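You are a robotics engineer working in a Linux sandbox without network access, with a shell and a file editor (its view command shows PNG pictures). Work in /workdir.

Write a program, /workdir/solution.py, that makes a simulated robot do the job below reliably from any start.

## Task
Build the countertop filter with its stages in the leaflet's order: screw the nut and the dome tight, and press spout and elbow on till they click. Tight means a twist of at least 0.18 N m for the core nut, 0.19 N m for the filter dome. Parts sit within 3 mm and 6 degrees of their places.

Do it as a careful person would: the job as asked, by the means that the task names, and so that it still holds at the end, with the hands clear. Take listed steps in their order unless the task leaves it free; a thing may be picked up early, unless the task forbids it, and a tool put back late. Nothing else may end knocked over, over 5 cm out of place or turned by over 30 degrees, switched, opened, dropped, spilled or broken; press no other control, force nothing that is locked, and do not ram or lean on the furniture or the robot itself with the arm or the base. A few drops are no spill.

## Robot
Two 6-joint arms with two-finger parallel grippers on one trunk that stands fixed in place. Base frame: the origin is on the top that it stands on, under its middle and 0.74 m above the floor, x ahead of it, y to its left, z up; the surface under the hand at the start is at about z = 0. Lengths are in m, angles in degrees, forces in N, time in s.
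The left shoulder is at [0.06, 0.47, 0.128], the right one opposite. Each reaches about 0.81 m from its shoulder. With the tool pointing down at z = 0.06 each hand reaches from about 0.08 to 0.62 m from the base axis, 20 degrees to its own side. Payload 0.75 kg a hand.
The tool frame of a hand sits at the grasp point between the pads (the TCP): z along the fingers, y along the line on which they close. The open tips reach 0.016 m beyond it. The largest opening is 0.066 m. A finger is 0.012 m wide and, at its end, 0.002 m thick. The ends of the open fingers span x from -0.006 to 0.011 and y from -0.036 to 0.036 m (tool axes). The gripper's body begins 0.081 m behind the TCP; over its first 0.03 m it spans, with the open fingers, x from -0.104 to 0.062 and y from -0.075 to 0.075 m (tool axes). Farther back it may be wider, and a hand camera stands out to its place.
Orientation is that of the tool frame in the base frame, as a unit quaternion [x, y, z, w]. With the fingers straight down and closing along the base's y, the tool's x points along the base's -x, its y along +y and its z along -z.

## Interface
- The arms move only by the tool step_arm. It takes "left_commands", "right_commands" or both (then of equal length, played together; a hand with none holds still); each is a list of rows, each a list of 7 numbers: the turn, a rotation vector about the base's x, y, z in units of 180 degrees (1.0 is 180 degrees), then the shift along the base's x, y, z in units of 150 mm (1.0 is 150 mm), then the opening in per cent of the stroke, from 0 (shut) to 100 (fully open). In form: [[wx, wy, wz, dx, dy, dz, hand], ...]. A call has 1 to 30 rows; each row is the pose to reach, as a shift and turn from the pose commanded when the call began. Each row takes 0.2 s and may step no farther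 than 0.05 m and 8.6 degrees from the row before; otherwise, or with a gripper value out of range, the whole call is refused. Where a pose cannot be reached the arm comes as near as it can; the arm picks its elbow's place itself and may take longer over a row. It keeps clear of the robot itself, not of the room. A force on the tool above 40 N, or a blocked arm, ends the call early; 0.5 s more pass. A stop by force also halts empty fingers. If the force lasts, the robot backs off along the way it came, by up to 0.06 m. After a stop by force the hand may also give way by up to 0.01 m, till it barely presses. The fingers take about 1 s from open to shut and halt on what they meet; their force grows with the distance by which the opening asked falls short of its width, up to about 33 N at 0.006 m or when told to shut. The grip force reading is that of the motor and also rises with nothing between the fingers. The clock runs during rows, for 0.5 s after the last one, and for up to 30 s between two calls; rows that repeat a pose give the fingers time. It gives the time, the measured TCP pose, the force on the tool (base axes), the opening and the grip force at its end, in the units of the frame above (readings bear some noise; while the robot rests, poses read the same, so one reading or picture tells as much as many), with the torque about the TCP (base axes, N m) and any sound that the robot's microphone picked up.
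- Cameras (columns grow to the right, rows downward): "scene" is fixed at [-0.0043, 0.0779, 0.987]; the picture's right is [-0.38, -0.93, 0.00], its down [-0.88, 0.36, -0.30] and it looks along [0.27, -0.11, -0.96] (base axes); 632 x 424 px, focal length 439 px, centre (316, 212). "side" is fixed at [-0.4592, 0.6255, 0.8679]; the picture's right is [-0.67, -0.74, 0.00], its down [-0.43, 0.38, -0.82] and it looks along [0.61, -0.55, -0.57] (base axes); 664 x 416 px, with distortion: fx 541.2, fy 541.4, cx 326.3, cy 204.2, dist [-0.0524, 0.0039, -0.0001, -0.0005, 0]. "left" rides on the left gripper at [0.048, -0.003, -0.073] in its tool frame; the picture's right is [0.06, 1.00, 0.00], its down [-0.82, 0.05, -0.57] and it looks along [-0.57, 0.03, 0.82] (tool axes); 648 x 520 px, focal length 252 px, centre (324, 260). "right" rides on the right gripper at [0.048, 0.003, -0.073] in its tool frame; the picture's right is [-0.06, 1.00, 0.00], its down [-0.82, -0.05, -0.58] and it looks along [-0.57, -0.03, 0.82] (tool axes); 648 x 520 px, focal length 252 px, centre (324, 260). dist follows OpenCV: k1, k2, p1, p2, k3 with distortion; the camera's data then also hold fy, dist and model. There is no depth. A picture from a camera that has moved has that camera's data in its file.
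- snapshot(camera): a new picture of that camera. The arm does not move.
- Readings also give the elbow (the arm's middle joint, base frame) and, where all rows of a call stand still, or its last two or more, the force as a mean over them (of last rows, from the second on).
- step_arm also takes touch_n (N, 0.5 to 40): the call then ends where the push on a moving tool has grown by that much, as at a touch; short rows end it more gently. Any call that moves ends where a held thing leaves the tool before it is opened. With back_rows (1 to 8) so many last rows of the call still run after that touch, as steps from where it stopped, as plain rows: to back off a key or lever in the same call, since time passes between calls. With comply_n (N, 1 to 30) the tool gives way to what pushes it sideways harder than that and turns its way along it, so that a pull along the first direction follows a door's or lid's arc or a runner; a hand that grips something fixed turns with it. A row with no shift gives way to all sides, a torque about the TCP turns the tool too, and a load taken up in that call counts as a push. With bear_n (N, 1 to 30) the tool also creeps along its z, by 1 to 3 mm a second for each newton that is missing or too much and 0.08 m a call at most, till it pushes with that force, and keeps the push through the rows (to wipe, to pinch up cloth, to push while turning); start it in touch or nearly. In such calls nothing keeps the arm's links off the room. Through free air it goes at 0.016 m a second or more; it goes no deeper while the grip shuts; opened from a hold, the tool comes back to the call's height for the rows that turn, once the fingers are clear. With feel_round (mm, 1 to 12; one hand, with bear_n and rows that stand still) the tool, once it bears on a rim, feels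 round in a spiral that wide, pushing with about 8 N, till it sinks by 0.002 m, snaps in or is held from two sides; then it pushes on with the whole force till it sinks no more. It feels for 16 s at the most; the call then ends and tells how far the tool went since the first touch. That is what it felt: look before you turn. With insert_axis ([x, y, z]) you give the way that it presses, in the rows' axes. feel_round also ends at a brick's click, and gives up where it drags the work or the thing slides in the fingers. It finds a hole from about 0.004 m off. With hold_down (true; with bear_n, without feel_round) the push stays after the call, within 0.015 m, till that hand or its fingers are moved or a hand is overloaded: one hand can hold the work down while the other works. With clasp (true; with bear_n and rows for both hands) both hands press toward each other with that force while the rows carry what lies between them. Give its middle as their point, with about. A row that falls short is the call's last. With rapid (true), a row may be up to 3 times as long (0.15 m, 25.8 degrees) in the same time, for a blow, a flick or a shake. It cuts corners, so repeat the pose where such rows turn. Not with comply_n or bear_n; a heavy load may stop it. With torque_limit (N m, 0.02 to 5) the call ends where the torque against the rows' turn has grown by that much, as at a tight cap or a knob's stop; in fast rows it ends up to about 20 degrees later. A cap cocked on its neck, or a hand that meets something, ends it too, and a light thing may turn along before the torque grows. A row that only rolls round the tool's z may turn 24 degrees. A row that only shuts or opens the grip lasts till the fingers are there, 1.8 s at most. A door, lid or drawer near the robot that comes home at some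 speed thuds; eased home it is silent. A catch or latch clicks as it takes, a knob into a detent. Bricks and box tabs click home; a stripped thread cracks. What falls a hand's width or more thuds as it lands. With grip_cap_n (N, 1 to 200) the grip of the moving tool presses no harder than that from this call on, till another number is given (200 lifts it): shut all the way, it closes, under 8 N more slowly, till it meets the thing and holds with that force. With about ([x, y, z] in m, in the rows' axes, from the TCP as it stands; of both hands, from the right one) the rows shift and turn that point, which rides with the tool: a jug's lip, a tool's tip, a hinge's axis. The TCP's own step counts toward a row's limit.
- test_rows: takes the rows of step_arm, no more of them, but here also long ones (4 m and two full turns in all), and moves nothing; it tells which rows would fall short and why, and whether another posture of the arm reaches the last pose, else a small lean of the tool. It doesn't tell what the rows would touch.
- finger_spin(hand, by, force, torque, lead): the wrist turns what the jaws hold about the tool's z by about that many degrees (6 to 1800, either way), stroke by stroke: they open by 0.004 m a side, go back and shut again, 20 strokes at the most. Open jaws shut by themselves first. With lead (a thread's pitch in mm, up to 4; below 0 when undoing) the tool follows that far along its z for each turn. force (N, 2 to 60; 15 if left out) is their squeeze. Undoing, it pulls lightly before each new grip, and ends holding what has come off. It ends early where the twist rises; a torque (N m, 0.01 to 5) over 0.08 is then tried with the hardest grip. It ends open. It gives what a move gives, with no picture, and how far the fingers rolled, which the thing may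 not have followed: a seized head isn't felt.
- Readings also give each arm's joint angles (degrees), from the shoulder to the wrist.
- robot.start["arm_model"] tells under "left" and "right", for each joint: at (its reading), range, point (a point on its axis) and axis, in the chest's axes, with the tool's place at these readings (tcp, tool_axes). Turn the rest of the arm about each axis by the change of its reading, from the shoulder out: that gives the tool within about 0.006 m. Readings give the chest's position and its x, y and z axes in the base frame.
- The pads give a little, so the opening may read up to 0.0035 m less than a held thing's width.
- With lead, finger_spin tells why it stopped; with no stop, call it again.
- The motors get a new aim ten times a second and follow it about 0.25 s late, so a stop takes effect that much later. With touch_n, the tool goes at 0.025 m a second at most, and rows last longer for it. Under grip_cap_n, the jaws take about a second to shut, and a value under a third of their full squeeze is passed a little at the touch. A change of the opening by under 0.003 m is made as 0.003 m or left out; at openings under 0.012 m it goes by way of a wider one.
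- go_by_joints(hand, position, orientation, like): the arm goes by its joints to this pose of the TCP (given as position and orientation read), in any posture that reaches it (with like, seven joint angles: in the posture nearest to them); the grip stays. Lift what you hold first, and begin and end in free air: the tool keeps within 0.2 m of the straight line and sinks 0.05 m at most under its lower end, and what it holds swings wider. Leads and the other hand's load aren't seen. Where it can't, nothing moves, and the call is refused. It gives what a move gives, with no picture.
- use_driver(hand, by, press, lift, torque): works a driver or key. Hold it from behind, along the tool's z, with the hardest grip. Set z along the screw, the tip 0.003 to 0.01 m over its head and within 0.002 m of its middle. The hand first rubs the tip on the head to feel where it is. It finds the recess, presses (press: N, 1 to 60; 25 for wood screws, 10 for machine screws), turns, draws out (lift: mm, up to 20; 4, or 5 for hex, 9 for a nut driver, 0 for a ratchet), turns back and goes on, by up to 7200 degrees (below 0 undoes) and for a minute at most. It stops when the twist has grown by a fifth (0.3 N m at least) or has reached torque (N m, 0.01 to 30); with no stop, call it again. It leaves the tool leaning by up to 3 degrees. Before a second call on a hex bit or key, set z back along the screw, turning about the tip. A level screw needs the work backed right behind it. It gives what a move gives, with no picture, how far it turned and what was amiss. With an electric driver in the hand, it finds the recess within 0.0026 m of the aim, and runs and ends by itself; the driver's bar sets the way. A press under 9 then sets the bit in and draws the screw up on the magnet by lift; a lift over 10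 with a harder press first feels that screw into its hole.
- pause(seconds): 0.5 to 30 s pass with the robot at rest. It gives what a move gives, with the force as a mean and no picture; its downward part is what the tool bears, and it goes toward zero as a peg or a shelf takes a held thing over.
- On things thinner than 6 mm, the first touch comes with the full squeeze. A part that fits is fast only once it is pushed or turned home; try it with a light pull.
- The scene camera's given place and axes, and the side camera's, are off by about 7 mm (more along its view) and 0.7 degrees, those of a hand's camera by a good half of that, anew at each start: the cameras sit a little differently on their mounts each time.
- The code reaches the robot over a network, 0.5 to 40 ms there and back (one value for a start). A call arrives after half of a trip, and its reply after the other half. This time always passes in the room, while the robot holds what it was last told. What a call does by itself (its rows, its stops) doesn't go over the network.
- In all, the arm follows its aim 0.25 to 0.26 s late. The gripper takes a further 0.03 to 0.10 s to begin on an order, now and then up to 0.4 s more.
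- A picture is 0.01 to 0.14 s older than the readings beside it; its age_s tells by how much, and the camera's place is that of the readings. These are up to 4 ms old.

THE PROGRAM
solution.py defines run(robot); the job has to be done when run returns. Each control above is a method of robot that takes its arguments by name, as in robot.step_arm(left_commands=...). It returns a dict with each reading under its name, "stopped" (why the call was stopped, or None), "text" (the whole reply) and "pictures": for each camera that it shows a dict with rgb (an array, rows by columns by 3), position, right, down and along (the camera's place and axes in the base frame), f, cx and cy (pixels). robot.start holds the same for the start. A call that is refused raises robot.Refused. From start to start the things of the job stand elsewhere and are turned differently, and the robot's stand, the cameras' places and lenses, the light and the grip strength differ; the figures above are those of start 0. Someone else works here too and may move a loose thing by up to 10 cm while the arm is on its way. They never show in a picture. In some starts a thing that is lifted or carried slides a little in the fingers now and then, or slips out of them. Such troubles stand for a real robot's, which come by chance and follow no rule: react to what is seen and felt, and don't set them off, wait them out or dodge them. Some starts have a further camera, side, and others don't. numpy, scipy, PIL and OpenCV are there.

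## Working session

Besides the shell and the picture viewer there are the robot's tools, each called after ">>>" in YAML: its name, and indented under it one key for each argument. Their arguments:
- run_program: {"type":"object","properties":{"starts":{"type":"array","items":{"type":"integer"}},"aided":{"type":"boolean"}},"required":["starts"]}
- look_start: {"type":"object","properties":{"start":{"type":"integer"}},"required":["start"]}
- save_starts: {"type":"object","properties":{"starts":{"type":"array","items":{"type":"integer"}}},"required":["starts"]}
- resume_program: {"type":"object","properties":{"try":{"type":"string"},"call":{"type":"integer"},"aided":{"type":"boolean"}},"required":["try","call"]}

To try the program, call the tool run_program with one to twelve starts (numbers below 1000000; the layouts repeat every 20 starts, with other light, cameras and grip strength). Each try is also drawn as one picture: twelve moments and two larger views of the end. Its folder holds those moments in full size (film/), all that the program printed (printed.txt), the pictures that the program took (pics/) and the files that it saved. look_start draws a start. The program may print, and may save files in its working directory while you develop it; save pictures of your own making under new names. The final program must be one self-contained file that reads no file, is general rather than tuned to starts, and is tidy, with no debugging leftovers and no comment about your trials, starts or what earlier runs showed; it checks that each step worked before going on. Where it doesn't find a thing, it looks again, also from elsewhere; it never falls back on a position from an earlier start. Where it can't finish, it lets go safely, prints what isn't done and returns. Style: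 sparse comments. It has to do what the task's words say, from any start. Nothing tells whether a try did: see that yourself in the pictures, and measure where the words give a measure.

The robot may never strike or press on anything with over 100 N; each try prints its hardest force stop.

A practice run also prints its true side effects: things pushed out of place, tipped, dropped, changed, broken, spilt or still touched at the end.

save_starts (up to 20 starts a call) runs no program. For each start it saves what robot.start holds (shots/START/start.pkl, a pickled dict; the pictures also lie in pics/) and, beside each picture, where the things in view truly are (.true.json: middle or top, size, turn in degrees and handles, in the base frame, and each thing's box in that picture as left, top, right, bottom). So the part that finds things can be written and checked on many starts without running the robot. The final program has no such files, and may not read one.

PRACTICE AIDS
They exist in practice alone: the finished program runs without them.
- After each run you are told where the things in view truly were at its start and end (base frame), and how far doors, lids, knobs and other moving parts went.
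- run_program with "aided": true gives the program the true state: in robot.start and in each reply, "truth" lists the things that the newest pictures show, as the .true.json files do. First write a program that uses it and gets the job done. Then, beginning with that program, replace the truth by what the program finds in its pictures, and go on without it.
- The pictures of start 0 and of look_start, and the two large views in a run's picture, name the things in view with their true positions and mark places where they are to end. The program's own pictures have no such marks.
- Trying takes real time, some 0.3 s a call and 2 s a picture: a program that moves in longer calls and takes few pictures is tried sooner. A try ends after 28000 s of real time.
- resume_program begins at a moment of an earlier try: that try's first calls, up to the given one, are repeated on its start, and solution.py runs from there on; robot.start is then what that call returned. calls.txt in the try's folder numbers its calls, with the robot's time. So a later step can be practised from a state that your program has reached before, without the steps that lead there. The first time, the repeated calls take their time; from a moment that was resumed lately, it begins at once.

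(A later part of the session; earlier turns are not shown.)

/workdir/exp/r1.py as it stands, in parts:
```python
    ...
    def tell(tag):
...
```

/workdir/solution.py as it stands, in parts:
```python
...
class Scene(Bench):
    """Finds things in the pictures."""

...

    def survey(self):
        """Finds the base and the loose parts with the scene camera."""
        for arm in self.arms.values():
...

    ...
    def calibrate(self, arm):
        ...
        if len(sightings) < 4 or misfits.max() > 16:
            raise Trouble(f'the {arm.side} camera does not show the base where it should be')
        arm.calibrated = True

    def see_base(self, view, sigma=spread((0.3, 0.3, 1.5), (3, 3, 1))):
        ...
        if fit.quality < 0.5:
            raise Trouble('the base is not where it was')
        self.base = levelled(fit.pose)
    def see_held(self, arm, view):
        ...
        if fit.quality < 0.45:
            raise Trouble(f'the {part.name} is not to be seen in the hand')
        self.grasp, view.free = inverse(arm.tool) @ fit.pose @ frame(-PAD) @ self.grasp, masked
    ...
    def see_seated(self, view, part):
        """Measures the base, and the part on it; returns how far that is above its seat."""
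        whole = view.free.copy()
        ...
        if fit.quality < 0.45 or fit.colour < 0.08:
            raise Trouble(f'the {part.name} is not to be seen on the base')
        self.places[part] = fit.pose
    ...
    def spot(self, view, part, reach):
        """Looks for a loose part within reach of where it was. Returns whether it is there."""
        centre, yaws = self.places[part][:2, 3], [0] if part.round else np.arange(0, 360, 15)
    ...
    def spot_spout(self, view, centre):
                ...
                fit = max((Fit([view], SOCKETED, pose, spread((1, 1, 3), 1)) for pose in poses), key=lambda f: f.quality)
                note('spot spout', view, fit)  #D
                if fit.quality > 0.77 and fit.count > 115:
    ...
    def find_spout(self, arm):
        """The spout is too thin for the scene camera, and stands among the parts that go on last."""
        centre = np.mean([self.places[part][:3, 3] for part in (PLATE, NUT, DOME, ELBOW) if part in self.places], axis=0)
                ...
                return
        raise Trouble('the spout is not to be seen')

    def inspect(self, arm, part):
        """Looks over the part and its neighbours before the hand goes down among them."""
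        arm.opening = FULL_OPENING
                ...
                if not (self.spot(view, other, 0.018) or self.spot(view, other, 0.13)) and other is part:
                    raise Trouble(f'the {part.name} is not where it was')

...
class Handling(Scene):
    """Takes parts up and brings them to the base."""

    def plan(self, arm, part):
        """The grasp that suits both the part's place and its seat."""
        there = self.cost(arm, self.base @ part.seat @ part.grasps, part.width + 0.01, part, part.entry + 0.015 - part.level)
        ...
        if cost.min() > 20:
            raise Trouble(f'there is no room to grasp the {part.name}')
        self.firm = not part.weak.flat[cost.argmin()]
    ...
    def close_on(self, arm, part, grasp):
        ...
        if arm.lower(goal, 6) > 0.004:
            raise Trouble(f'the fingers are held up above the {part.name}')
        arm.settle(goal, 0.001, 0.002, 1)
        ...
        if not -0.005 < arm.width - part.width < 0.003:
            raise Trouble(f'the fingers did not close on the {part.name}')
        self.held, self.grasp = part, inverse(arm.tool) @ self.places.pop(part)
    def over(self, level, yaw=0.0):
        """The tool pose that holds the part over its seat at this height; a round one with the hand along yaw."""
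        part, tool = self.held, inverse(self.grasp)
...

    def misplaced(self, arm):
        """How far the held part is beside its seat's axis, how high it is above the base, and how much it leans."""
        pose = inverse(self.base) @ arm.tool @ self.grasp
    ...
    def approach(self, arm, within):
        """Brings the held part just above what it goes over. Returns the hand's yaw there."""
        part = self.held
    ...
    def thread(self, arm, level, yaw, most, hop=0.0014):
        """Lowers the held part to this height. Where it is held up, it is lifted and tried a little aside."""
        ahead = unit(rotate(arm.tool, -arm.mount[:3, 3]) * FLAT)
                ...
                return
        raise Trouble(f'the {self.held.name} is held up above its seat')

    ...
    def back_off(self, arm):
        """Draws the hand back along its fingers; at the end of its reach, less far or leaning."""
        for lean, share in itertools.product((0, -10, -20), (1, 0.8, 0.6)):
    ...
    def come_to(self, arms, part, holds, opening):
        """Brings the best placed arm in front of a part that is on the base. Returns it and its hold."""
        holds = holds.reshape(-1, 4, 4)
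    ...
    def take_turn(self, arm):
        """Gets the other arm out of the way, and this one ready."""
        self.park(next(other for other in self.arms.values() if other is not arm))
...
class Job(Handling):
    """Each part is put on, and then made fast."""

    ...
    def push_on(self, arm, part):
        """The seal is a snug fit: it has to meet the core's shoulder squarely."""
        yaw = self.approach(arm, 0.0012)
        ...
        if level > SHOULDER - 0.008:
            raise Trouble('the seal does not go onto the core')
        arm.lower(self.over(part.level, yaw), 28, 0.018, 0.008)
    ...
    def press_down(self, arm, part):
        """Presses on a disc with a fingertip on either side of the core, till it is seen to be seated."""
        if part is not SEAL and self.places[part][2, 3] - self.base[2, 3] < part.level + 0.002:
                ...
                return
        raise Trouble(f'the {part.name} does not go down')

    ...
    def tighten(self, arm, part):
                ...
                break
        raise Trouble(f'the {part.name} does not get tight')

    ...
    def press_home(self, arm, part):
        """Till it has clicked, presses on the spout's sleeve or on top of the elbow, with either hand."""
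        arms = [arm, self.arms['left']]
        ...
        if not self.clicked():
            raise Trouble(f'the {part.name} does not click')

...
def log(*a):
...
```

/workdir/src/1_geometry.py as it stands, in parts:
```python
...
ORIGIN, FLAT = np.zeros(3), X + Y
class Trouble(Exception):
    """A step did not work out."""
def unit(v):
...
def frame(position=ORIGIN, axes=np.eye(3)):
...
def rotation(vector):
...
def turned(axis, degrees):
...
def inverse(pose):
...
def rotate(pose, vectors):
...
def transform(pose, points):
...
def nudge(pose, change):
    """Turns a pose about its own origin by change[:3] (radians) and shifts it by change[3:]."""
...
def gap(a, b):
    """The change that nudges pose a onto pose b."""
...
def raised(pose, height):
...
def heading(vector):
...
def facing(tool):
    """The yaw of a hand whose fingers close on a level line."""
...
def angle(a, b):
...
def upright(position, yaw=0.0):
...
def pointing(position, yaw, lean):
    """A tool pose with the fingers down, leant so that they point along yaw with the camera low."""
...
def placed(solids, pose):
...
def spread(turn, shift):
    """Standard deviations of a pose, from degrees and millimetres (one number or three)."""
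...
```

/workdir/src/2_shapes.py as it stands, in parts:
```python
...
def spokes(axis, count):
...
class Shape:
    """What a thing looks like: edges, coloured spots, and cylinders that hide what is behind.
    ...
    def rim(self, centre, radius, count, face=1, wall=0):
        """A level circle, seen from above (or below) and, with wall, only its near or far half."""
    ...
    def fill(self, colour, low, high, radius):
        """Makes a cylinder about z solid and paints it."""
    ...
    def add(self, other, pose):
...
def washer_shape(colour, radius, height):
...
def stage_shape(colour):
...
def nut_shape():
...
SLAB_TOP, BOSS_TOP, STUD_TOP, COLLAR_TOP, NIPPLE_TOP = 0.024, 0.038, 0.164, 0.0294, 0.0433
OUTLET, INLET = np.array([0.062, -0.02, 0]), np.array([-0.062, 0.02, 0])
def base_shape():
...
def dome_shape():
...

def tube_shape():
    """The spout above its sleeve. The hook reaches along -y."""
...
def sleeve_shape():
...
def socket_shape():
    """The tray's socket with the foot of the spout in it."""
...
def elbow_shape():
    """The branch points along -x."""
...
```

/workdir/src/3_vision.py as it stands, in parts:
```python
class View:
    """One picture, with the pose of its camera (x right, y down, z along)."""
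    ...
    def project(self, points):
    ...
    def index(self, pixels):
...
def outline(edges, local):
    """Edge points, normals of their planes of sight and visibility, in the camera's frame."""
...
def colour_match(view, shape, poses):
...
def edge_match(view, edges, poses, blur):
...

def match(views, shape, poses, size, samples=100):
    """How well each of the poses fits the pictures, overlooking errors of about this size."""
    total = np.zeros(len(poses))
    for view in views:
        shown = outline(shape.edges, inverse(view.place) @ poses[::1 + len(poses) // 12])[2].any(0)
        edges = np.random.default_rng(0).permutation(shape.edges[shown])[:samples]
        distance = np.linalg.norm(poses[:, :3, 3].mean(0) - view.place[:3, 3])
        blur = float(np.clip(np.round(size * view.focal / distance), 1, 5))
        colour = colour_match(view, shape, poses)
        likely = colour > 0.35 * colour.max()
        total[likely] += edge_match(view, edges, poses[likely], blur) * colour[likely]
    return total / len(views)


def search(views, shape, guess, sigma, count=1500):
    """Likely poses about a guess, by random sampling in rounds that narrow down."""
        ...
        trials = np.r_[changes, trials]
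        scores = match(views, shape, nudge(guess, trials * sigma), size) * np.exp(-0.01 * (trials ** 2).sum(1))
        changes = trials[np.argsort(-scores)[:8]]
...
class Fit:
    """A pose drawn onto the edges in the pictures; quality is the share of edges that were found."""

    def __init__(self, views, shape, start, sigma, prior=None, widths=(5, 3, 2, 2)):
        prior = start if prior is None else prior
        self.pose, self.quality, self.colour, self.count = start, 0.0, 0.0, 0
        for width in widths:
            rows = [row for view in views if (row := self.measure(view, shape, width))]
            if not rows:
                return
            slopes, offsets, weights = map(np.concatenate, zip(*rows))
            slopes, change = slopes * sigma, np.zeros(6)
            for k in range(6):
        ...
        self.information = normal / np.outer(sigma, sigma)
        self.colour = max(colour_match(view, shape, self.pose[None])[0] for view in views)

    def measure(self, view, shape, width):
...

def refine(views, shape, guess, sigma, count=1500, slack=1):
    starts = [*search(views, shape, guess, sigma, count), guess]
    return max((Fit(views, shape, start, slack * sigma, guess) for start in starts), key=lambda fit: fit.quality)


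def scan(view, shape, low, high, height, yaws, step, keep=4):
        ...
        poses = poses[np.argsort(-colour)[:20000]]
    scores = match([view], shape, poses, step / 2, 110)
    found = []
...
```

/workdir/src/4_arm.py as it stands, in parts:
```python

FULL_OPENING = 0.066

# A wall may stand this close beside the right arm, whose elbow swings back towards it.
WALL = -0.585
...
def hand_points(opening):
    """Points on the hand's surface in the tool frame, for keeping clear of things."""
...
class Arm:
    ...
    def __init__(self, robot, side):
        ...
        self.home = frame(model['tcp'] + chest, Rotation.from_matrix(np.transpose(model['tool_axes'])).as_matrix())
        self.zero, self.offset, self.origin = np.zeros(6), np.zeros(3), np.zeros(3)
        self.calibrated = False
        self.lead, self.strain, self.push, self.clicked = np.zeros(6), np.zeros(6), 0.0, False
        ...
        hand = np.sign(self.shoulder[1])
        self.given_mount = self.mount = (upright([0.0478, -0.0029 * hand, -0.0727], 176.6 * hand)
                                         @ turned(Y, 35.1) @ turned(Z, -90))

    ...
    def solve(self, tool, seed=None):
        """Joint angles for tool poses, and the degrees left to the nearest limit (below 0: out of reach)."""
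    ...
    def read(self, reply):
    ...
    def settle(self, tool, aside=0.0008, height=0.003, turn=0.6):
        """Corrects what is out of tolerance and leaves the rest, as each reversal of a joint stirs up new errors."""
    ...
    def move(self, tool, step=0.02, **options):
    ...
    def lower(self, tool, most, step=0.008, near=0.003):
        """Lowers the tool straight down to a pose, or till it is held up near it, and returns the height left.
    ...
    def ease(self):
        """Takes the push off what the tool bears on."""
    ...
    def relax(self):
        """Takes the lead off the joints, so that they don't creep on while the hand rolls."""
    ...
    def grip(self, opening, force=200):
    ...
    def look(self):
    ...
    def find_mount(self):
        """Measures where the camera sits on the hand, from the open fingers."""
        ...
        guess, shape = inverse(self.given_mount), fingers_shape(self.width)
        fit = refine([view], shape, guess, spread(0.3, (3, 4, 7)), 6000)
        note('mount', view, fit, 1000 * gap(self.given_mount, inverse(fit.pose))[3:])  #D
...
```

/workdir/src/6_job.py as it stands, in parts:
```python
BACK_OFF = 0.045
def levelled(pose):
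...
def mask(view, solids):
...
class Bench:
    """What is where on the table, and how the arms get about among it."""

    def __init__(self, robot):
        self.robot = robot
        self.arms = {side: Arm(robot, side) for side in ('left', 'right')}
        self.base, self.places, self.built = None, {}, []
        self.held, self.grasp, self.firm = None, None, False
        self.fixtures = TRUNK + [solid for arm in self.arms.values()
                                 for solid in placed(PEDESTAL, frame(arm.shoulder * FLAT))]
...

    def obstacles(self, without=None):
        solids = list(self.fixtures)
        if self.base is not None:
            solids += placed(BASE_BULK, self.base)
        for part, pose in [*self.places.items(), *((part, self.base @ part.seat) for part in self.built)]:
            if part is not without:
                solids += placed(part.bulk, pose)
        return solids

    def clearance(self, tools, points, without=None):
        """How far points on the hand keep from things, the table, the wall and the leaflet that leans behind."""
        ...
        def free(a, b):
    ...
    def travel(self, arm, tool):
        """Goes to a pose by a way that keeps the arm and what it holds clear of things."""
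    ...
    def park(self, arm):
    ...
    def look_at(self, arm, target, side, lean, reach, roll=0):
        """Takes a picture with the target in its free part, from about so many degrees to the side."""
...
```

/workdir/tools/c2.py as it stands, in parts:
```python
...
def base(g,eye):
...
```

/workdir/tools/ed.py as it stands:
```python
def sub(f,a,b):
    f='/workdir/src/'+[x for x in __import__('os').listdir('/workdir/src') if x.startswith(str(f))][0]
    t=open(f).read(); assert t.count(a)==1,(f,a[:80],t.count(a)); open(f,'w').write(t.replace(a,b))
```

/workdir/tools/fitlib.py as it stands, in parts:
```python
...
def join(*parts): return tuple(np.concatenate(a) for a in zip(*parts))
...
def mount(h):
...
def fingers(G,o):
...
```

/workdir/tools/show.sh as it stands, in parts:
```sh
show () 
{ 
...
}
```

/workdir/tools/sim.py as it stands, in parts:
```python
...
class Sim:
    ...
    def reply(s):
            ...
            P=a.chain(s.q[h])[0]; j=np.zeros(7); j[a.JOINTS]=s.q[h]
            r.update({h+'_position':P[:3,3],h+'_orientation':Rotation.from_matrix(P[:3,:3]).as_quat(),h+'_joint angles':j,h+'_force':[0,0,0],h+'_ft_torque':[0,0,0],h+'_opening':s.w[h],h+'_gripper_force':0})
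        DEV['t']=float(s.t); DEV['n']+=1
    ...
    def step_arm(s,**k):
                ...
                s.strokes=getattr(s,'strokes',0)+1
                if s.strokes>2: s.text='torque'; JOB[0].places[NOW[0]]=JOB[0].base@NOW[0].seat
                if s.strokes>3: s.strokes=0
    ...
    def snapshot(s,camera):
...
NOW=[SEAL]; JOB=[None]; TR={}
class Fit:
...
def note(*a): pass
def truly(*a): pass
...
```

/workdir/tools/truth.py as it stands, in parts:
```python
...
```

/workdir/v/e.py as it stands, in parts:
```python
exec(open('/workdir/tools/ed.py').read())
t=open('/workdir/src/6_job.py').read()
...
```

```bash
cd /workdir; . tools/show.sh; grep -n "=====" runs/030_start7/log.txt | tail -6; grep "turned\|grip \|TRUE core nut\|>> " runs/030_start7/log.txt | sed 's/  */ /g' | tail -32 | cut -c1-210; echo; grep "turned\|grip \|TRUE filter dome\|>> " runs/030_start10/log.txt | sed 's/  */ /g' | head -20| cut -c1-210; grep -h " seated" runs/030_*/log.txt | awk '{print $5,$9}' | sort -n | head -20 | tr '\n' ';'
```

```text
366:314 471.1 ===== core nut above
428:390 601.4 ===== core nut snug
436:400 613.7 ===== filter dome
462:428 647.2 ===== filter dome above
528:509 755.5 ===== filter dome
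539:519 778.0 ===== filter dome
341 513.2 grip [238.23 -26.22 171.85] tilt [-0.32 -0.6 ] j5 -164.6 [1.1 3.6 1.6] [-0.11, 0.02, 0.01] w 27.6 push 0.0
342 519.1 turned [238.24 -25.77 170.83] tilt [-0.17 -0.31] j5 164.4 [ 0.2 -3.6 -2.2] [0.2, 0.06, 0.06] w 26.3 push 0.0
345 521.2 TRUE core nut [0.221, -0.04, 0.162] yaw -118.00 tilt 0 [0.155, 0.169]
349 529.6 grip [238.64 -27.12 173.37] tilt [-0.12 -0.49] j5 -164.6 [0.1 0.6 1.3] [-0.14, -0.01, 0.03] w 27.6 push 0.0
350 534.9 turned [238.52 -26.89 172.38] tilt [-0.42 -0.38] j5 164.5 [-0.9 -2.9 0.5] [0.16, 0.08, 0.12] w 26.3 push 0.0
353 537.0 TRUE core nut [0.221, -0.04, 0.16] yaw -73.00 tilt 0 [0.153, 0.167]
357 545.4 grip [238.43 -27.04 172.63] tilt [-0.28 -0.46] j5 -165.0 [1.1 1.2 1.6] [-0.1, 0.01, 0.0] w 27.8 push 0.0
358 550.7 turned [238.52 -26.59 172.09] tilt [-0.33 -0.31] j5 164.4 [1. 0.1 0.8] [0.11, 0.18, 0.1] w 26.3 push 0.0
361 552.7 TRUE core nut [0.221, -0.04, 0.159] yaw -28.00 tilt 0 [0.152, 0.166]
365 561.1 grip [238.53 -26.81 173.36] tilt [-0.06 -0.34] j5 -164.4 [ 0. -1.4 0.5] [0.19, 0.09, 0.08] w 27.6 push 0.0
366 564.6 turned [238.45 -27.67 172.46] tilt [-0.27 -0.73] j5 164.1 [ 0.5 -0.7 -0.6] [-0.04, 0.1, 0.14] w 26.4 push 0.0
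369 566.7 TRUE core nut [0.221, -0.04, 0.158] yaw 17.00 tilt 0 [0.151, 0.165]
373 575.0 grip [237.75 -27.61 173.36] tilt [-0.27 -0.7 ] j5 -164.6 [-0.5 -5.3 0.6] [0.06, -0.06, -0.01] w 28.1 push 0.0
374 579.0 turned [238.34 -26.27 172.21] tilt [-0.17 -0.17] j5 163.9 [1.8 1.1 0.7] [-0.1, 0.11, 0.15] w 26.3 push 0.0
377 581.5 TRUE core nut [0.221, -0.04, 0.157] yaw 61.00 tilt 0 [0.15, 0.164]
382 591.1 grip [237.52 -27.95 171.14] tilt [-0.32 -0.6 ] j5 -164.6 [-2. -2.9 -0.2] [0.07, -0.06, -0.02] w 28.1 push 0.0
383 594.8 >> step_arm ['stopped in row 7 (right hand): the torque grew by the amount asked; the commanded pose is now the measured one']
383 594.8 turned [237.58 -25.26 170.96] tilt [-0.59 -0.42] j5 -30.2 [-0.1 3.2 0.7] [-0.13, -0.08, -0.21] w 26.7 push 0.0
386 597.4 TRUE core nut [0.221, -0.04, 0.157] yaw -57.00 tilt 0 [0.15, 0.164]
391 602.5 grip [237.55 -25.17 172.26] tilt [-0.12 0.66] j5 -30.7 [0.3 3.9 2.4] [-0.17, 0.04, 0.0] w 25.7 push 0.0
393 606.0 >> step_arm ['stopped in row 4 (right hand): the torque grew by the amount asked; the commanded pose is now the measured one']
393 606.0 turned [237.65 -25.12 172.09] tilt [0.07 0.73] j5 -26.0 [0.9 3. 2.7] [-0.14, -0.13, -0.22] w 25.7 push 0.0
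396 608.0 TRUE core nut [0.221, -0.04, 0.157] yaw -62.00 tilt 0 [0.15, 0.164]
465 690.5 grip [237.59 -27.21 181.12] tilt [-0.07 -0.09] j5 -164.8 [0.5 0. 0.2] [0.26, 0.12, 0.1] w 56.4 push 0.0
466 694.9 turned [237.55 -30.19 179.14] tilt [ 0.6 -1.47] j5 164.6 [-2.2 -7.4 -3. ] [-0.14, 0.04, 0.18] w 56.3 push 0.0
475 705.7 grip [246.06 -29.72 182.81] tilt [-0.04 0.02] j5 -165.3 [1.2 2.1 1.1] [0.08, -0.08, 0.01] w 56.8 push 0.0
476 711.2 turned [247.76 -32.97 180.7 ] tilt [ 0.76 -0.88] j5 164.6 [-0.3 -3.5 -0.8] [-0.13, -0.01, 0.14] w 56.7 push 0.0
485 721.7 grip [247.97 -34.86 182.29] tilt [-0.16 -0.06] j5 -165.6 [-1.1 -4.7 0.9] [0.13, -0.05, 0.01] w 56.9 push 0.0
486 727.2 turned [250.06 -37.84 180.13] tilt [ 0.32 -1.13] j5 164.3 [-2.1 -6.6 -1.7] [0.04, -0.05, 0.16] w 56.7 push 0.0
498 740.5 grip [250.1 -37.11 182.35] tilt [-0.1 -0.39] j5 -164.3 [-0.6 -2.4 -0.9] [0.19, 0.17, 0.03] w 57.3 push 0.0
499 743.5 >> step_arm ['stopped in row 9 (right hand): the torque grew by the amount asked; the commanded pose is now the measured one']
499 743.5 turned [250.01 -34.1 180.25] tilt [1.94 0.9 ] j5 -10.7 [-3.2 -4.6 1.4] [-0.01, -0.01, -0.3] w 56.9 push 0.0

 74 109.0 grip [372.18 -52.64 183.96] tilt [-0.14 -0.37] j5 -164.9 [7.5 9.8 6.7] [-0.29, 0.01, -0.01] w 57.3 push 0.0
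 75 115.3 turned [371.62 -55.02 181.91] tilt [-0.5 -1.12] j5 164.7 [-0.1 0.6 -0.5] [-0.11, 0.22, 0.13] w 57.3 push 0.0
 78 117.2 TRUE filter dome [0.366, -0.066, 0.109] yaw -41.00 tilt 0 [0.028, 0.191]
 83 124.5 grip [370.87 -56.84 182.41] tilt [-0.32 -0.92] j5 -164.8 [ 2.1 3.3 -0.5] [-0.03, -0.07, 0.02] w 56.7 push 0.0
 84 128.0 turned [370.83 -57.02 180.82] tilt [-0.25 -1.09] j5 164.2 [-5.2 -7.4 -9.5] [0.02, -0.07, 0.14] w 56.7 push 0.0
 87 129.9 TRUE filter dome [0.366, -0.064, 0.107] yaw -9.00 tilt 0 [0.025, 0.188]
 93 138.1 grip [371.47 -55.04 184.18] tilt [-0.06 -0.59] j5 -164.6 [-4.9 -5.2 -0.7] [0.02, -0.17, 0.0] w 57.3 push 0.0
 94 140.1 >> step_arm ['stopped in row 4 (right hand): the torque grew by the amount asked; the commanded pose is now the measured one']
 94 140.1 turned [369.48 -54.05 183.77] tilt [-0.43 -0.6 ] j5 -95.8 [4.6 7. 4.7] [-0.37, 0.16, -0.37] w 57.3 push 0.0
 97 142.0 TRUE filter dome [0.364, -0.064, 0.106] yaw -77.00 tilt 0 [0.025, 0.188]
100 144.9 grip [369.08 -54.47 186.25] tilt [-0.24 -0.31] j5 -96.9 [-5.7 -5.6 -4.9] [0.55, -0.25, -0.03] w 56.7 push 0.0
102 148.7 >> step_arm ['stopped in row 4 (right hand): the torque grew by the amount asked; the commanded pose is now the measured one']
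102 148.7 turned [369.06 -54.59 186.06] tilt [-0.21 -0.37] j5 -91.1 [5.2 7. 4.9] [-0.3, 0.19, -0.24] w 56.7 push 0.0
105 150.5 TRUE filter dome [0.364, -0.064, 0.106] yaw -83.00 tilt 0 [0.024, 0.187]
0.34 1.00;0.49 0.76;0.50 0.77;0.50 0.79;0.53 0.87;0.55 0.76;0.59 0.74;0.61 0.76;0.61 0.77;0.61 0.86;0.61 0.86;0.62 0.76;0.62 0.79;0.64 0.85;0.66 0.74;0.67 0.49;0.68 0.38;0.69 0.46;0.70 0.37;0.71 0.49;
```

```bash
cd /workdir; . tools/show.sh; show 030_start7 377 400 200; show 030_start10 87 106 200; cat tools/dev.py; cat runs/030_start7/printed.txt | tail; ls runs/030_start7 | head -30
```

```text
377 581.5 TRUE filter base [0.221, -0.04, 0.082] yaw -111.00 tilt 0 [0.0, 0.164]
377 581.5 TRUE core nut [0.221, -0.04, 0.157] yaw 61.00 tilt 0 [0.15, 0.164]
379 585.4 base q 0.79 n 445 c 0.18 [237.29 -26.69 -0.21] tilt [0.26 -0.59] yaw -112.4 moved [0.08 -0.8 0.32]
379 585.4 seated q 0.87 n 86 c 0.52 [238.3 -27.32 150.72] tilt [-0.71 -0.91] yaw -137.4 off [1.01 -0.63 0.93] [1.05 -0.5 -24.96]
380 587.4 settle 1 [0.52 0.19 -0.98] [0.69 -0.27 -0.19]
382 591.1 grip [237.52 -27.95 171.14] tilt [-0.32 -0.6] j5 -164.6 [-2. -2.9 -0.2] [0.07, -0.06, -0.02] w 28.1 push 0.0
383 594.8 >> step_arm ['stopped in row 7 (right hand): the torque grew by the amount asked; the commanded pose is now the measured one']
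383 594.8 turned [237.58 -25.26 170.96] tilt [-0.59 -0.42] j5 -30.2 [-0.1 3.2 0.7] [-0.13, -0.08, -0.21] w 26.7 push 0.0
386 597.4 TRUE filter base [0.221, -0.04, 0.082] yaw -111.00 tilt 0 [0.0, 0.164]
386 597.4 TRUE core nut [0.221, -0.04, 0.157] yaw -57.00 tilt 0 [0.15, 0.164]
387 597.4 base q 0.75 n 459 c 0.15 [237.33 -25.78 -0.25] tilt [0.17 -0.28] yaw -112.3 moved [0.04 0.91 -0.04]
387 597.4 seated q 0.86 n 86 c 0.35 [237.72 -26.12 149.52] tilt [-0.78 0.06] yaw -137.3 off [0.39 -0.34 -0.23] [0.11 -0.78 -24.95]
389 600.5 settle 2 [-0.02 -0.43 -2.09] [-0.48 -0.27 -0.02]
390 601.4 ===== core nut snug
391 602.5 grip [237.55 -25.17 172.26] tilt [-0.12 0.66] j5 -30.7 [0.3 3.9 2.4] [-0.17, 0.04, 0.0] w 25.7 push 0.0
393 606.0 >> step_arm ['stopped in row 4 (right hand): the torque grew by the amount asked; the commanded pose is now the measured one']
393 606.0 turned [237.65 -25.12 172.09] tilt [0.07 0.73] j5 -26.0 [0.9 3. 2.7] [-0.14, -0.13, -0.22] w 25.7 push 0.0
396 608.0 TRUE filter base [0.221, -0.04, 0.082] yaw -111.00 tilt 0 [0.0, 0.164]
396 608.0 TRUE core nut [0.221, -0.04, 0.157] yaw -62.00 tilt 0 [0.15, 0.164]
398 609.0 base q 0.79 n 454 c 0.19 [237.55 -25.51 -0.42] tilt [0.3 -0.15] yaw -112.5 moved [0.23 0.27 -0.17]
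398 609.0 seated q 0.85 n 85 c 0.65 [238.14 -25.8 149.48] tilt [-0.35 0.27] yaw -137.5 off [0.58 -0.28 -0.1] [-0.19 -0.4 -24.95]
400 613.7 ===== filter dome
400 613.7 travel right [356.64 -275.92 278.48] margin 20.7 [45.73 99.71] 11
 87 129.9 TRUE filter base [0.366, -0.064, 0.082] yaw 15.00 tilt 0 [0.0, 0.164]
 87 129.9 TRUE filter dome [0.366, -0.064, 0.107] yaw -9.00 tilt 0 [0.025, 0.188]
 89 133.5 base q 1.00 n 83 c 0.50 [371.79 -55.41 -0.42] tilt [0.05 -0.11] yaw 14.5 moved [0.34 0.87 0.14]
 89 133.5 seated q 0.61 n 105 c 0.77 [371.08 -55.6 24.64] tilt [0.16 -0.15] yaw 5.2 off [-0.7 -0.2 1.06] [0.14 0.17 -9.34]
 91 135.9 settle 2 [0.55 -0.6 -0.91] [0.77 -0.24 -0.32]
 93 138.1 grip [371.47 -55.04 184.18] tilt [-0.06 -0.59] j5 -164.6 [-4.9 -5.2 -0.7] [0.02, -0.17, 0.0] w 57.3 push 0.0
 94 140.1 >> step_arm ['stopped in row 4 (right hand): the torque grew by the amount asked; the commanded pose is now the measured one']
 94 140.1 turned [369.48 -54.05 183.77] tilt [-0.43 -0.6] j5 -95.8 [4.6 7. 4.7] [-0.37, 0.16, -0.37] w 57.3 push 0.0
 97 142.0 TRUE filter base [0.364, -0.064, 0.082] yaw 11.00 tilt 0 [0.0, 0.164]
 97 142.0 TRUE filter dome [0.364, -0.064, 0.106] yaw -77.00 tilt 0 [0.025, 0.188]
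 98 142.0 base q 1.00 n 85 c 0.41 [369.97 -54.81 -0.29] tilt [-0.14 -0.09] yaw 10.5 moved [-1.82 0.6 0.13]
 98 142.0 seated q 0.64 n 111 c 0.85 [369.51 -54.79 24.05] tilt [-0.19 0.16] yaw 1.2 off [-0.46 0.02 0.34] [-0.15 -0.21 -9.34]
 98 142.0 settle 0 [-0.77 0.17 -1.71] [0.36 -0.27 0.]
 99 143.5 ===== filter dome snug
100 144.9 grip [369.08 -54.47 186.25] tilt [-0.24 -0.31] j5 -96.9 [-5.7 -5.6 -4.9] [0.55, -0.25, -0.03] w 56.7 push 0.0
102 148.7 >> step_arm ['stopped in row 4 (right hand): the torque grew by the amount asked; the commanded pose is now the measured one']
102 148.7 turned [369.06 -54.59 186.06] tilt [-0.21 -0.37] j5 -91.1 [5.2 7. 4.9] [-0.3, 0.19, -0.24] w 56.7 push 0.0
105 150.5 TRUE filter base [0.364, -0.064, 0.082] yaw 11.00 tilt 0 [0.0, 0.164]
105 150.5 TRUE filter dome [0.364, -0.064, 0.106] yaw -83.00 tilt 0 [0.024, 0.187]
import glob,pickle,json,time,sys,os
for _f in sorted(glob.glob('/workdir/src/[1-9]_*.py')): exec(compile(open(_f).read(),_f,'exec'))
exec(open("/workdir/src/0_dev.txt").read()); DEV["out"]="/workdir/v"
exec(open('/workdir/tools/truth.py').read())
def draw(v,shape=None,pose=None,fit=None,sc=2,crop=None,pad=25,size=None):
    im=np.clip(v.image[...,::-1],0,255).astype(np.uint8); im=im.copy(); im[~v.free]//=2
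    if fit is not None and id(v) in getattr(fit,'marks',{}): px,off,g=fit.marks[id(v)]; good=(np.abs(off)<1)&(g>0.034)
    elif shape is not None:
        P,a,seen=outline(shape.edges,inverse(v.place)@pose); px=v.pixels(P)[seen]; good=np.ones(len(px),bool)
    else: px=np.zeros((0,2)); good=[]
    H,W=v.free.shape
    if crop=='auto':
        crop=(0,0,W,H) if not len(px) else (int(np.clip(px[:,0].min()-pad,0,W-10)),int(np.clip(px[:,1].min()-pad,0,H-10)),int(np.clip(px[:,0].max()+pad,10,W)),int(np.clip(px[:,1].max()+pad,10,H)))
    if crop is None: crop=(0,0,W,H)
    im=im[crop[1]:crop[3],crop[0]:crop[2]]
    if size: sc=size/max(im.shape[:2])
    im=cv2.resize(im,None,fx=sc,fy=sc,interpolation=cv2.INTER_CUBIC)
    for p,gd in zip(px,good): cv2.circle(im,tuple(map(int,((p-crop[:2]+0.5)*sc-0.5).round())),1,(0,255,0) if gd else (0,0,255),-1)
    return im
def grid(ims,cols,out='/workdir/v/a.png',labels=None):
    h=max(i.shape[0] for i in ims); w=max(i.shape[1] for i in ims)
    M=np.zeros(((len(ims)+cols-1)//cols*h,cols*w,3),np.uint8)
    for k,i in enumerate(ims):
        M[k//cols*h:k//cols*h+i.shape[0],k%cols*w:k%cols*w+i.shape[1]]=i
        if labels: cv2.putText(M,str(labels[k]),(k%cols*w+2,k//cols*h+12),0,0.42,(0,255,255),1)
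    cv2.imwrite(out,M)
def loadlog(d): return pickle.load(open(d+'/log.pkl','rb'))
def calls(d):
    out=[]
    with open(d+'/calls.pkl','rb') as f:
        while True:
            try: out.append(pickle.load(f))
            except EOFError: return out
def decode(r):
    r=dict(r)
    if 'pictures' in r: r['pictures']={c:dict(p,rgb=cv2.imdecode(p['rgb'],1)) for c,p in r['pictures'].items()}
    return r
class Fake:
    class Refused(Exception): pass
    def __init__(s,start): s.start=start
class Replay:
    class Refused(Exception): pass
    class End(BaseException): pass
    def __init__(s,d):
        s.L=calls(d); s.start=decode(s.L[0][2]); s.i=0
    def __getattr__(s,name):
        def call(**k):
            s.i+=1; DEV['n']=s.i
            if s.i>=len(s.L): raise Replay.End()
            if s.L[s.i][0]!=name: print('mismatch',s.i,name,s.L[s.i][0]); raise Replay.End()
            return decode(s.L[s.i][2])
        return call
def replay(d,f=None):
    os.system('rm -rf /workdir/v/log.txt /workdir/v/fits'); import traceback
    try: (f or run)(Replay(d))
    except (Exception,Replay.End):
        tb=sys.exc_info()[2]; traceback.print_exc(limit=-1); fr=[]
        while tb: fr.append(tb.tb_frame); tb=tb.tb_next
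        return {x.f_code.co_name:x.f_locals for x in fr}
def scatter(series,title='',size=(400,300)):
    im=np.full((size[1],size[0],3),255,np.uint8); X_=np.concatenate([s[0] for s in series]); Y_=np.concatenate([s[1] for s in series])
    x0,x1,y0,y1=X_.min(),X_.max(),Y_.min(),Y_.max(); f=lambda x,y:(int(10+(x-x0)/(x1-x0+1e-9)*(size[0]-20)),int(size[1]-10-(y-y0)/(y1-y0+1e-9)*(size[1]-40)))
    cv2.line(im,f(0,y0),f(0,y1),(200,200,200)); cv2.line(im,f(x0,0),f(x1,0),(200,200,200))
    for s,c in zip(series,[(200,0,0),(0,0,220),(0,150,0),(0,150,200),(150,0,150)]):
        for x,y in zip(*s): cv2.circle(im,f(x,y),2,c,-1)
    cv2.putText(im,'%s x[%.2f,%.2f] y[%.2f,%.2f]'%(title,x0,x1,y0,y1),(2,14),0,0.42,(0,0,0),1); return im
def viewat(d,ck,i,side,off=0):
    L=calls(d); job,_=restore(None,ck); a=job.arms[side]
    j=i-off-1
    while side+'_opening' not in L[j][2]: j-=1
    a.read(L[j][2])
    class R:
        def snapshot(s,camera): return decode(L[i-off][2])
    a.robot=R(); return job,a,a.look()
Not done: the filter dome could not be fitted
calls.pkl
calls.txt
ck_018_core_seal.pkl
ck_041_core_seal_above.pkl
ck_078_sediment_stage.pkl
ck_097_sediment_stage_above.pkl
ck_110_alloy_stage.pkl
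ck_129_alloy_stage_above.pkl
ck_142_carbon_stage.pkl
ck_169_carbon_stage_above.pkl
ck_181_mineral_stage.pkl
ck_208_mineral_stage_above.pkl
ck_219_stone_stage.pkl
ck_241_stone_stage_above.pkl
ck_269_pressure_plate.pkl
ck_287_pressure_plate_above.pkl
ck_296_core_nut.pkl
ck_314_core_nut_above.pkl
ck_390_core_nut_snug.pkl
ck_400_filter_dome.pkl
ck_428_filter_dome_above.pkl
ck_509_filter_dome.pkl
ck_519_filter_dome.pkl
film
film.png
fits
log.txt
pics
printed.txt
solution.py
```

```bash
cd /workdir; cp -r src src_030; python3 - <<'E'
exec(open('/workdir/tools/ed.py').read())
# ---- shapes
sub(2,'''def tube_shape():''','''def cap_shape():
    """The top of the dome, which shows more clearly than its glass."""
    shape = Shape(0.0004).rim(0.1608 * Z, 0.0283, 48).rim(0.1448 * Z, 0.0283, 48, wall=1)
    return shape.fill('blue', 0.1448, 0.1608, 0.0254)


def tube_shape():''')
# ---- vision: one view at a time
sub(3,'''def match(views, shape, poses, size, samples=100):
    """How well each of the poses fits the pictures, overlooking errors of about this size."""
    total = np.zeros(len(poses))
    for view in views:
        shown = outline(shape.edges, inverse(view.place) @ poses[::1 + len(poses) // 12])[2].any(0)
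        edges = np.random.default_rng(0).permutation(shape.edges[shown])[:samples]
        distance = np.linalg.norm(poses[:, :3, 3].mean(0) - view.place[:3, 3])
        blur = float(np.clip(np.round(size * view.focal / distance), 1, 5))
        colour = colour_match(view, shape, poses)
        likely = colour > 0.35 * colour.max()
        total[likely] += edge_match(view, edges, poses[likely], blur) * colour[likely]
    return total / len(views)


def search(views, shape, guess, sigma, count=1500):''','''def match(view, shape, poses, size, samples=100):
    """How well each of the poses fits the picture, overlooking errors of about this size."""
    shown = outline(shape.edges, inverse(view.place) @ poses[::1 + len(poses) // 12])[2].any(0)
    edges = np.random.default_rng(0).permutation(shape.edges[shown])[:samples]
    away = np.linalg.norm(poses[:, :3, 3].mean(0) - view.place[:3, 3])
    blur = float(np.clip(np.round(size * view.focal / away), 1, 5))
    colour, scores = colour_match(view, shape, poses), np.zeros(len(poses))
    likely = colour >= 0.35 * colour.max()
    scores[likely] = edge_match(view, edges, poses[likely], blur) * colour[likely]
    return scores


def search(view, shape, guess, sigma, count):''')
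sub(3,"scores = match(views, shape, nudge(","scores = match(view, shape, nudge(")
sub(3,'''    """A pose drawn onto the edges in the pictures; quality is the share of edges that were found."""

    def __init__(self, views, shape, start, sigma, prior=None, widths=(5, 3, 2, 2)):
        prior = start if prior is None else prior
        self.pose, self.quality, self.colour, self.count = start, 0.0, 0.0, 0
        for width in widths:
            rows = [row for view in views if (row := self.measure(view, shape, width))]
            if not rows:
                return
            slopes, offsets, weights = map(np.concatenate, zip(*rows))
''','''    """A pose drawn onto the edges in a picture; quality is the share of edges that were found."""

    def __init__(self, view, shape, start, sigma, prior):
        self.pose, self.quality, self.colour, self.count = start, 0.0, 0.0, 0
        for width in (5, 3, 2, 2):
            if not (measured := self.measure(view, shape, width)):
                return
            slopes, offsets, weights = measured
''')
sub(3,"self.colour = max(colour_match(view, shape, self.pose[None])[0] for view in views)","self.colour = colour_match(view, shape, self.pose[None])[0]")
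sub(3,'''def refine(views, shape, guess, sigma, count=1500, slack=1):
    starts = [*search(views, shape, guess, sigma, count), guess]
    return max((Fit(views, shape, start, slack * sigma, guess) for start in starts), key=lambda fit: fit.quality)
''','''def refine(view, shape, guess, sigma, count=1500, slack=1):
    starts = [*search(view, shape, guess, sigma, count), guess]
    return max((Fit(view, shape, start, slack * sigma, guess) for start in starts), key=lambda fit: fit.quality)


def locate(view, shape, guess, near, far, slack=1):
    """The fit near a guess or, if that is poor and there is a clearly better one, farther from it."""
    fit = refine(view, shape, guess, near, 1500, slack)
    if fit.quality < 0.7 and (other := refine(view, shape, guess, far, 8000, slack)).quality > fit.quality + 0.07:
        log('   (wide search, near had %.2f)' % fit.quality)  #D
        return other
    return fit
''')
sub(3,"match([view], shape, poses, step / 2, 110)","match(view, shape, poses, step / 2, 110)")
sub(4,"refine([view], shape, guess, spread(0.3","refine(view, shape, guess, spread(0.3")
sub(4,'''        self.zero, self.offset, self.origin = np.zeros(6), np.zeros(3), np.zeros(3)
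''','''        self.zero, self.offset, self.origin = np.zeros(6), np.zeros(3), np.zeros(3)
''')
E
cat > src/5_parts.py <<'E'


class Part:
    """A part of the filter, in a frame at the middle of its underside.

    seat: its place on the base. bulk: cylinders that enclose it. width: between the fingers.
    grasps: tool poses in its frame, by lean and yaw. entry: the top of what it goes over.
    rests: the height at which it lies on the tray. top: what shows of it once it is on.
    pitch: that of its thread. turning: the hand's height on it for screwing.
    """

    def __init__(self, name, shape, seat, bulk, width, grasps, entry=STUD_TOP, rests=0.004, squeeze=20,
                 top=None, pitch=0.0, turning=0.0):
        self.name, self.shape, self.seat, self.bulk, self.width = name, shape, frame(seat), bulk, width
        self.grasps, self.penalty = grasps, np.zeros(grasps.shape[:-2])
        self.entry, self.rests, self.squeeze = entry, rests, squeeze
        self.top, self.pitch, self.turning = top or shape, pitch, turning
        self.round, self.level = not seat[:2].any(), seat[2]
        self.points = np.concatenate([centre + radius * spokes(unit(b - a), 8) for a, b, radius in bulk
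                                      for centre in np.linspace(a, b, 2 + int(np.linalg.norm(b - a) / 0.02))])
        self.height = self.points[:, 2].max()

    def allow(self, grasps, penalty):
        """Adds grasps for when the best ones are out of reach."""
        self.grasps, self.penalty = np.r_[self.grasps, grasps], np.r_[self.penalty, np.full(grasps.shape[:-2], penalty)]
        return self


# In the tool frame: the middle of the pads, and the fingers' lowest corner when the hand leans.
PAD, TIP = np.array([0.0025, 0, 0.009]), np.array([0.008, 0, 0.016])
ALL_ROUND = np.arange(0, 360, 10.0)


def grasps(hold, leans, yaws=ALL_ROUND, pad=PAD):
    return pointing(hold, np.array(yaws, float), np.array(leans, float)[:, None]) @ frame(-pad)


def disc(name, shape, radius, height, level, hold, leans, other_leans, pad=PAD, **more):
    part = Part(name, shape, level * Z, [(ORIGIN, height * Z, radius)], 2 * radius,
                grasps(hold * Z, leans, pad=pad), **more)
    return part.allow(grasps(hold * Z, other_leans, pad=pad), 2.0)


SEAL = disc('core seal', washer_shape('red', 0.01885, 0.004), 0.01885, 0.004, BOSS_TOP, 0.005, [38], [48],
            rests=0.012, squeeze=200)
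STAGES = [disc(f'{name} stage', stage_shape(colour), 0.022, 0.02, BOSS_TOP + 0.004 + 0.02 * k, 0.013, [35], [20, 50])
          for k, (name, colour) in enumerate([('sediment', 'white'), ('alloy', 'gold'), ('carbon', 'black'),
                                              ('mineral', 'pink'), ('stone', 'green')])]
PLATE = disc('pressure plate', washer_shape('grey', 0.0208, 0.008), 0.0208, 0.008, BOSS_TOP + 0.104,
             0.0085, [0, 10], [25, 40], rests=0.012)
NUT = disc('core nut', nut_shape(), 0.0142, 0.014, BOSS_TOP + 0.112, 0.0105, [0], [20, 35], pad=PAD * Z,
           pitch=0.00125, turning=0.021)
DOME = disc('filter dome', dome_shape(), 0.029, 0.163, SLAB_TOP, 0.152, [15, 20, 25, 30, 35], [5, 45],
            top=cap_shape(), pitch=0.003, turning=0.16)


def spout_grasps(tools, gap_wanted):
    """Those that keep the hand clear of the hook, and the hook out of the camera's view of the sleeve."""
    tools, hook = tools.reshape(-1, 4, 4), tube_shape().solids[1:]
    hand = transform(tools, np.r_[hand_points(0.012), hand_points(0.03)])
    sight = np.linspace(transform(tools, CAMERA), 0.02 * Z, 40, axis=1)
    return tools[(distance(hand, hook) > gap_wanted) & (distance(sight, hook) > 0.004)]


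# The spout's tube slips in the fingers when pushed hard, unless their tips bear on the sleeve.
BY_FOOT = spout_grasps(grasps(0.0365 * Z, [35, 40, 45, 50, 60], pad=TIP), 0.01)
SPOUT = Part('spout', tube_shape().add(sleeve_shape(), np.eye(4)), OUTLET + COLLAR_TOP * Z,
             [(ORIGIN, 0.034 * Z, 0.01), *tube_shape().solids], 0.0094, BY_FOOT, NIPPLE_TOP, squeeze=200)
SPOUT.allow(spout_grasps(grasps(0.08 * Z, [40, 50]), 0.004), 2.0)
SPOUT.allow(grasps(0.108 * Z, range(-10, 41, 10), [-90])[:, 0], 5.0)

# Held by its branch, the elbow can be reached in more ways, but it tips when pushed hard.
BRANCH = 0.0232 * Z
BY_SLEEVE = grasps(BRANCH - 0.002 * X, [-50, -40, -35, -30, 40, 45, 50, 60], [0, 180]).reshape(-1, 4, 4)
BY_BRANCH = np.array([frame(BRANCH - 0.02 * X) @ turned(X, roll) @ grasps(ORIGIN, range(-40, 41, 10), [0, 180])
                      for roll in range(-45, 46, 15)]).reshape(-1, 4, 4)
ELBOW = Part('inlet elbow', elbow_shape(), INLET + COLLAR_TOP * Z,
             [(ORIGIN, 0.034 * Z, 0.01), (BRANCH, BRANCH - 0.028 * X, 0.01)], 0.0196, BY_SLEEVE, NIPPLE_TOP, squeeze=200)
ELBOW.allow(BY_BRANCH, 1.5)
ON_TOP = grasps(0.034 * Z, [15, 20, 25, 35], pad=TIP)
PARTS = [SEAL, *STAGES, PLATE, NUT, DOME, SPOUT, ELBOW]

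BASE, SOCKET = base_shape(), socket_shape()
SOCKETED = tube_shape().add(SOCKET, np.eye(4))
BASE_BULK = [(x * X, x * X + SLAB_TOP * Z, 0.06) for x in (-0.035, 0, 0.035)] + [
    (ORIGIN, BOSS_TOP * Z, 0.025), (ORIGIN, STUD_TOP * Z, 0.006),
    (OUTLET, OUTLET + NIPPLE_TOP * Z, 0.008), (INLET, INLET + NIPPLE_TOP * Z, 0.008)]
TRUNK = [(ORIGIN, 0.05 * Z, 0.05), (ORIGIN, Z, 0.03)]
PEDESTAL = [(ORIGIN, 0.2 * Z, 0.115)]
E
python3 - <<'E'
exec(open('/workdir/tools/ed.py').read())
sub(4,'''FULL_OPENING = 0.066
''','''FULL_OPENING = 0.066
CAMERA = np.array([0.0478, 0, -0.0727])
''')
sub(4,'''        self.given_mount = self.mount = (upright([0.0478, -0.0029 * hand, -0.0727], 176.6 * hand)
                                         @ turned(Y, 35.1) @ turned(Z, -90))''','''        self.given_mount = upright(CAMERA - 0.0029 * hand * Y, 176.6 * hand) @ turned(Y, 35.1) @ turned(Z, -90)
        self.mount = self.given_mount''')
sub(6,'''        self.base, self.places, self.built = None, {}, []
        self.held, self.grasp, self.firm = None, None, False
''','''        self.base, self.places, self.mounted, self.built = None, {}, {}, []
        self.held, self.grasp, self.firm, self.taken_from = None, None, False, None
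''')
sub(6,'''    def obstacles(self, without=None):
''','''    def where(self, part):
        return self.base @ self.mounted[part] if part in self.mounted else self.places[part]

    def obstacles(self, without=None):
''')
sub(6,'''        for part, pose in [*self.places.items(), *((part, self.base @ part.seat) for part in self.built)]:
            if part is not without:
                solids += placed(part.bulk, pose)
''','''        for part in (*self.places, *self.mounted):
            if part is not without:
                solids += placed(part.bulk, self.where(part))
''')
sub(6,'''    """What is where on the table, and how the arms get about among it."""
''','''    """What is where on the table, and how the arms get about among it.

    places: the loose parts' poses. mounted: those of the parts on the base, in its frame.
    built: the parts that are finished. grasp: the held part's pose in the tool frame.
    """
''')
E
cat > src/7_sight.py <<'E'


def squared(grasp):
    """A tube lies true between the pads, however it was taken."""
    axis = grasp[:3, 2]
    grasp = frame(PAD, rotation(np.cross(axis, unit(axis * (X + Z))))) @ frame(-PAD) @ grasp
    return frame(-grasp[1, 3] * Y) @ grasp


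class Scene(Bench):
    """Finds things in the pictures."""

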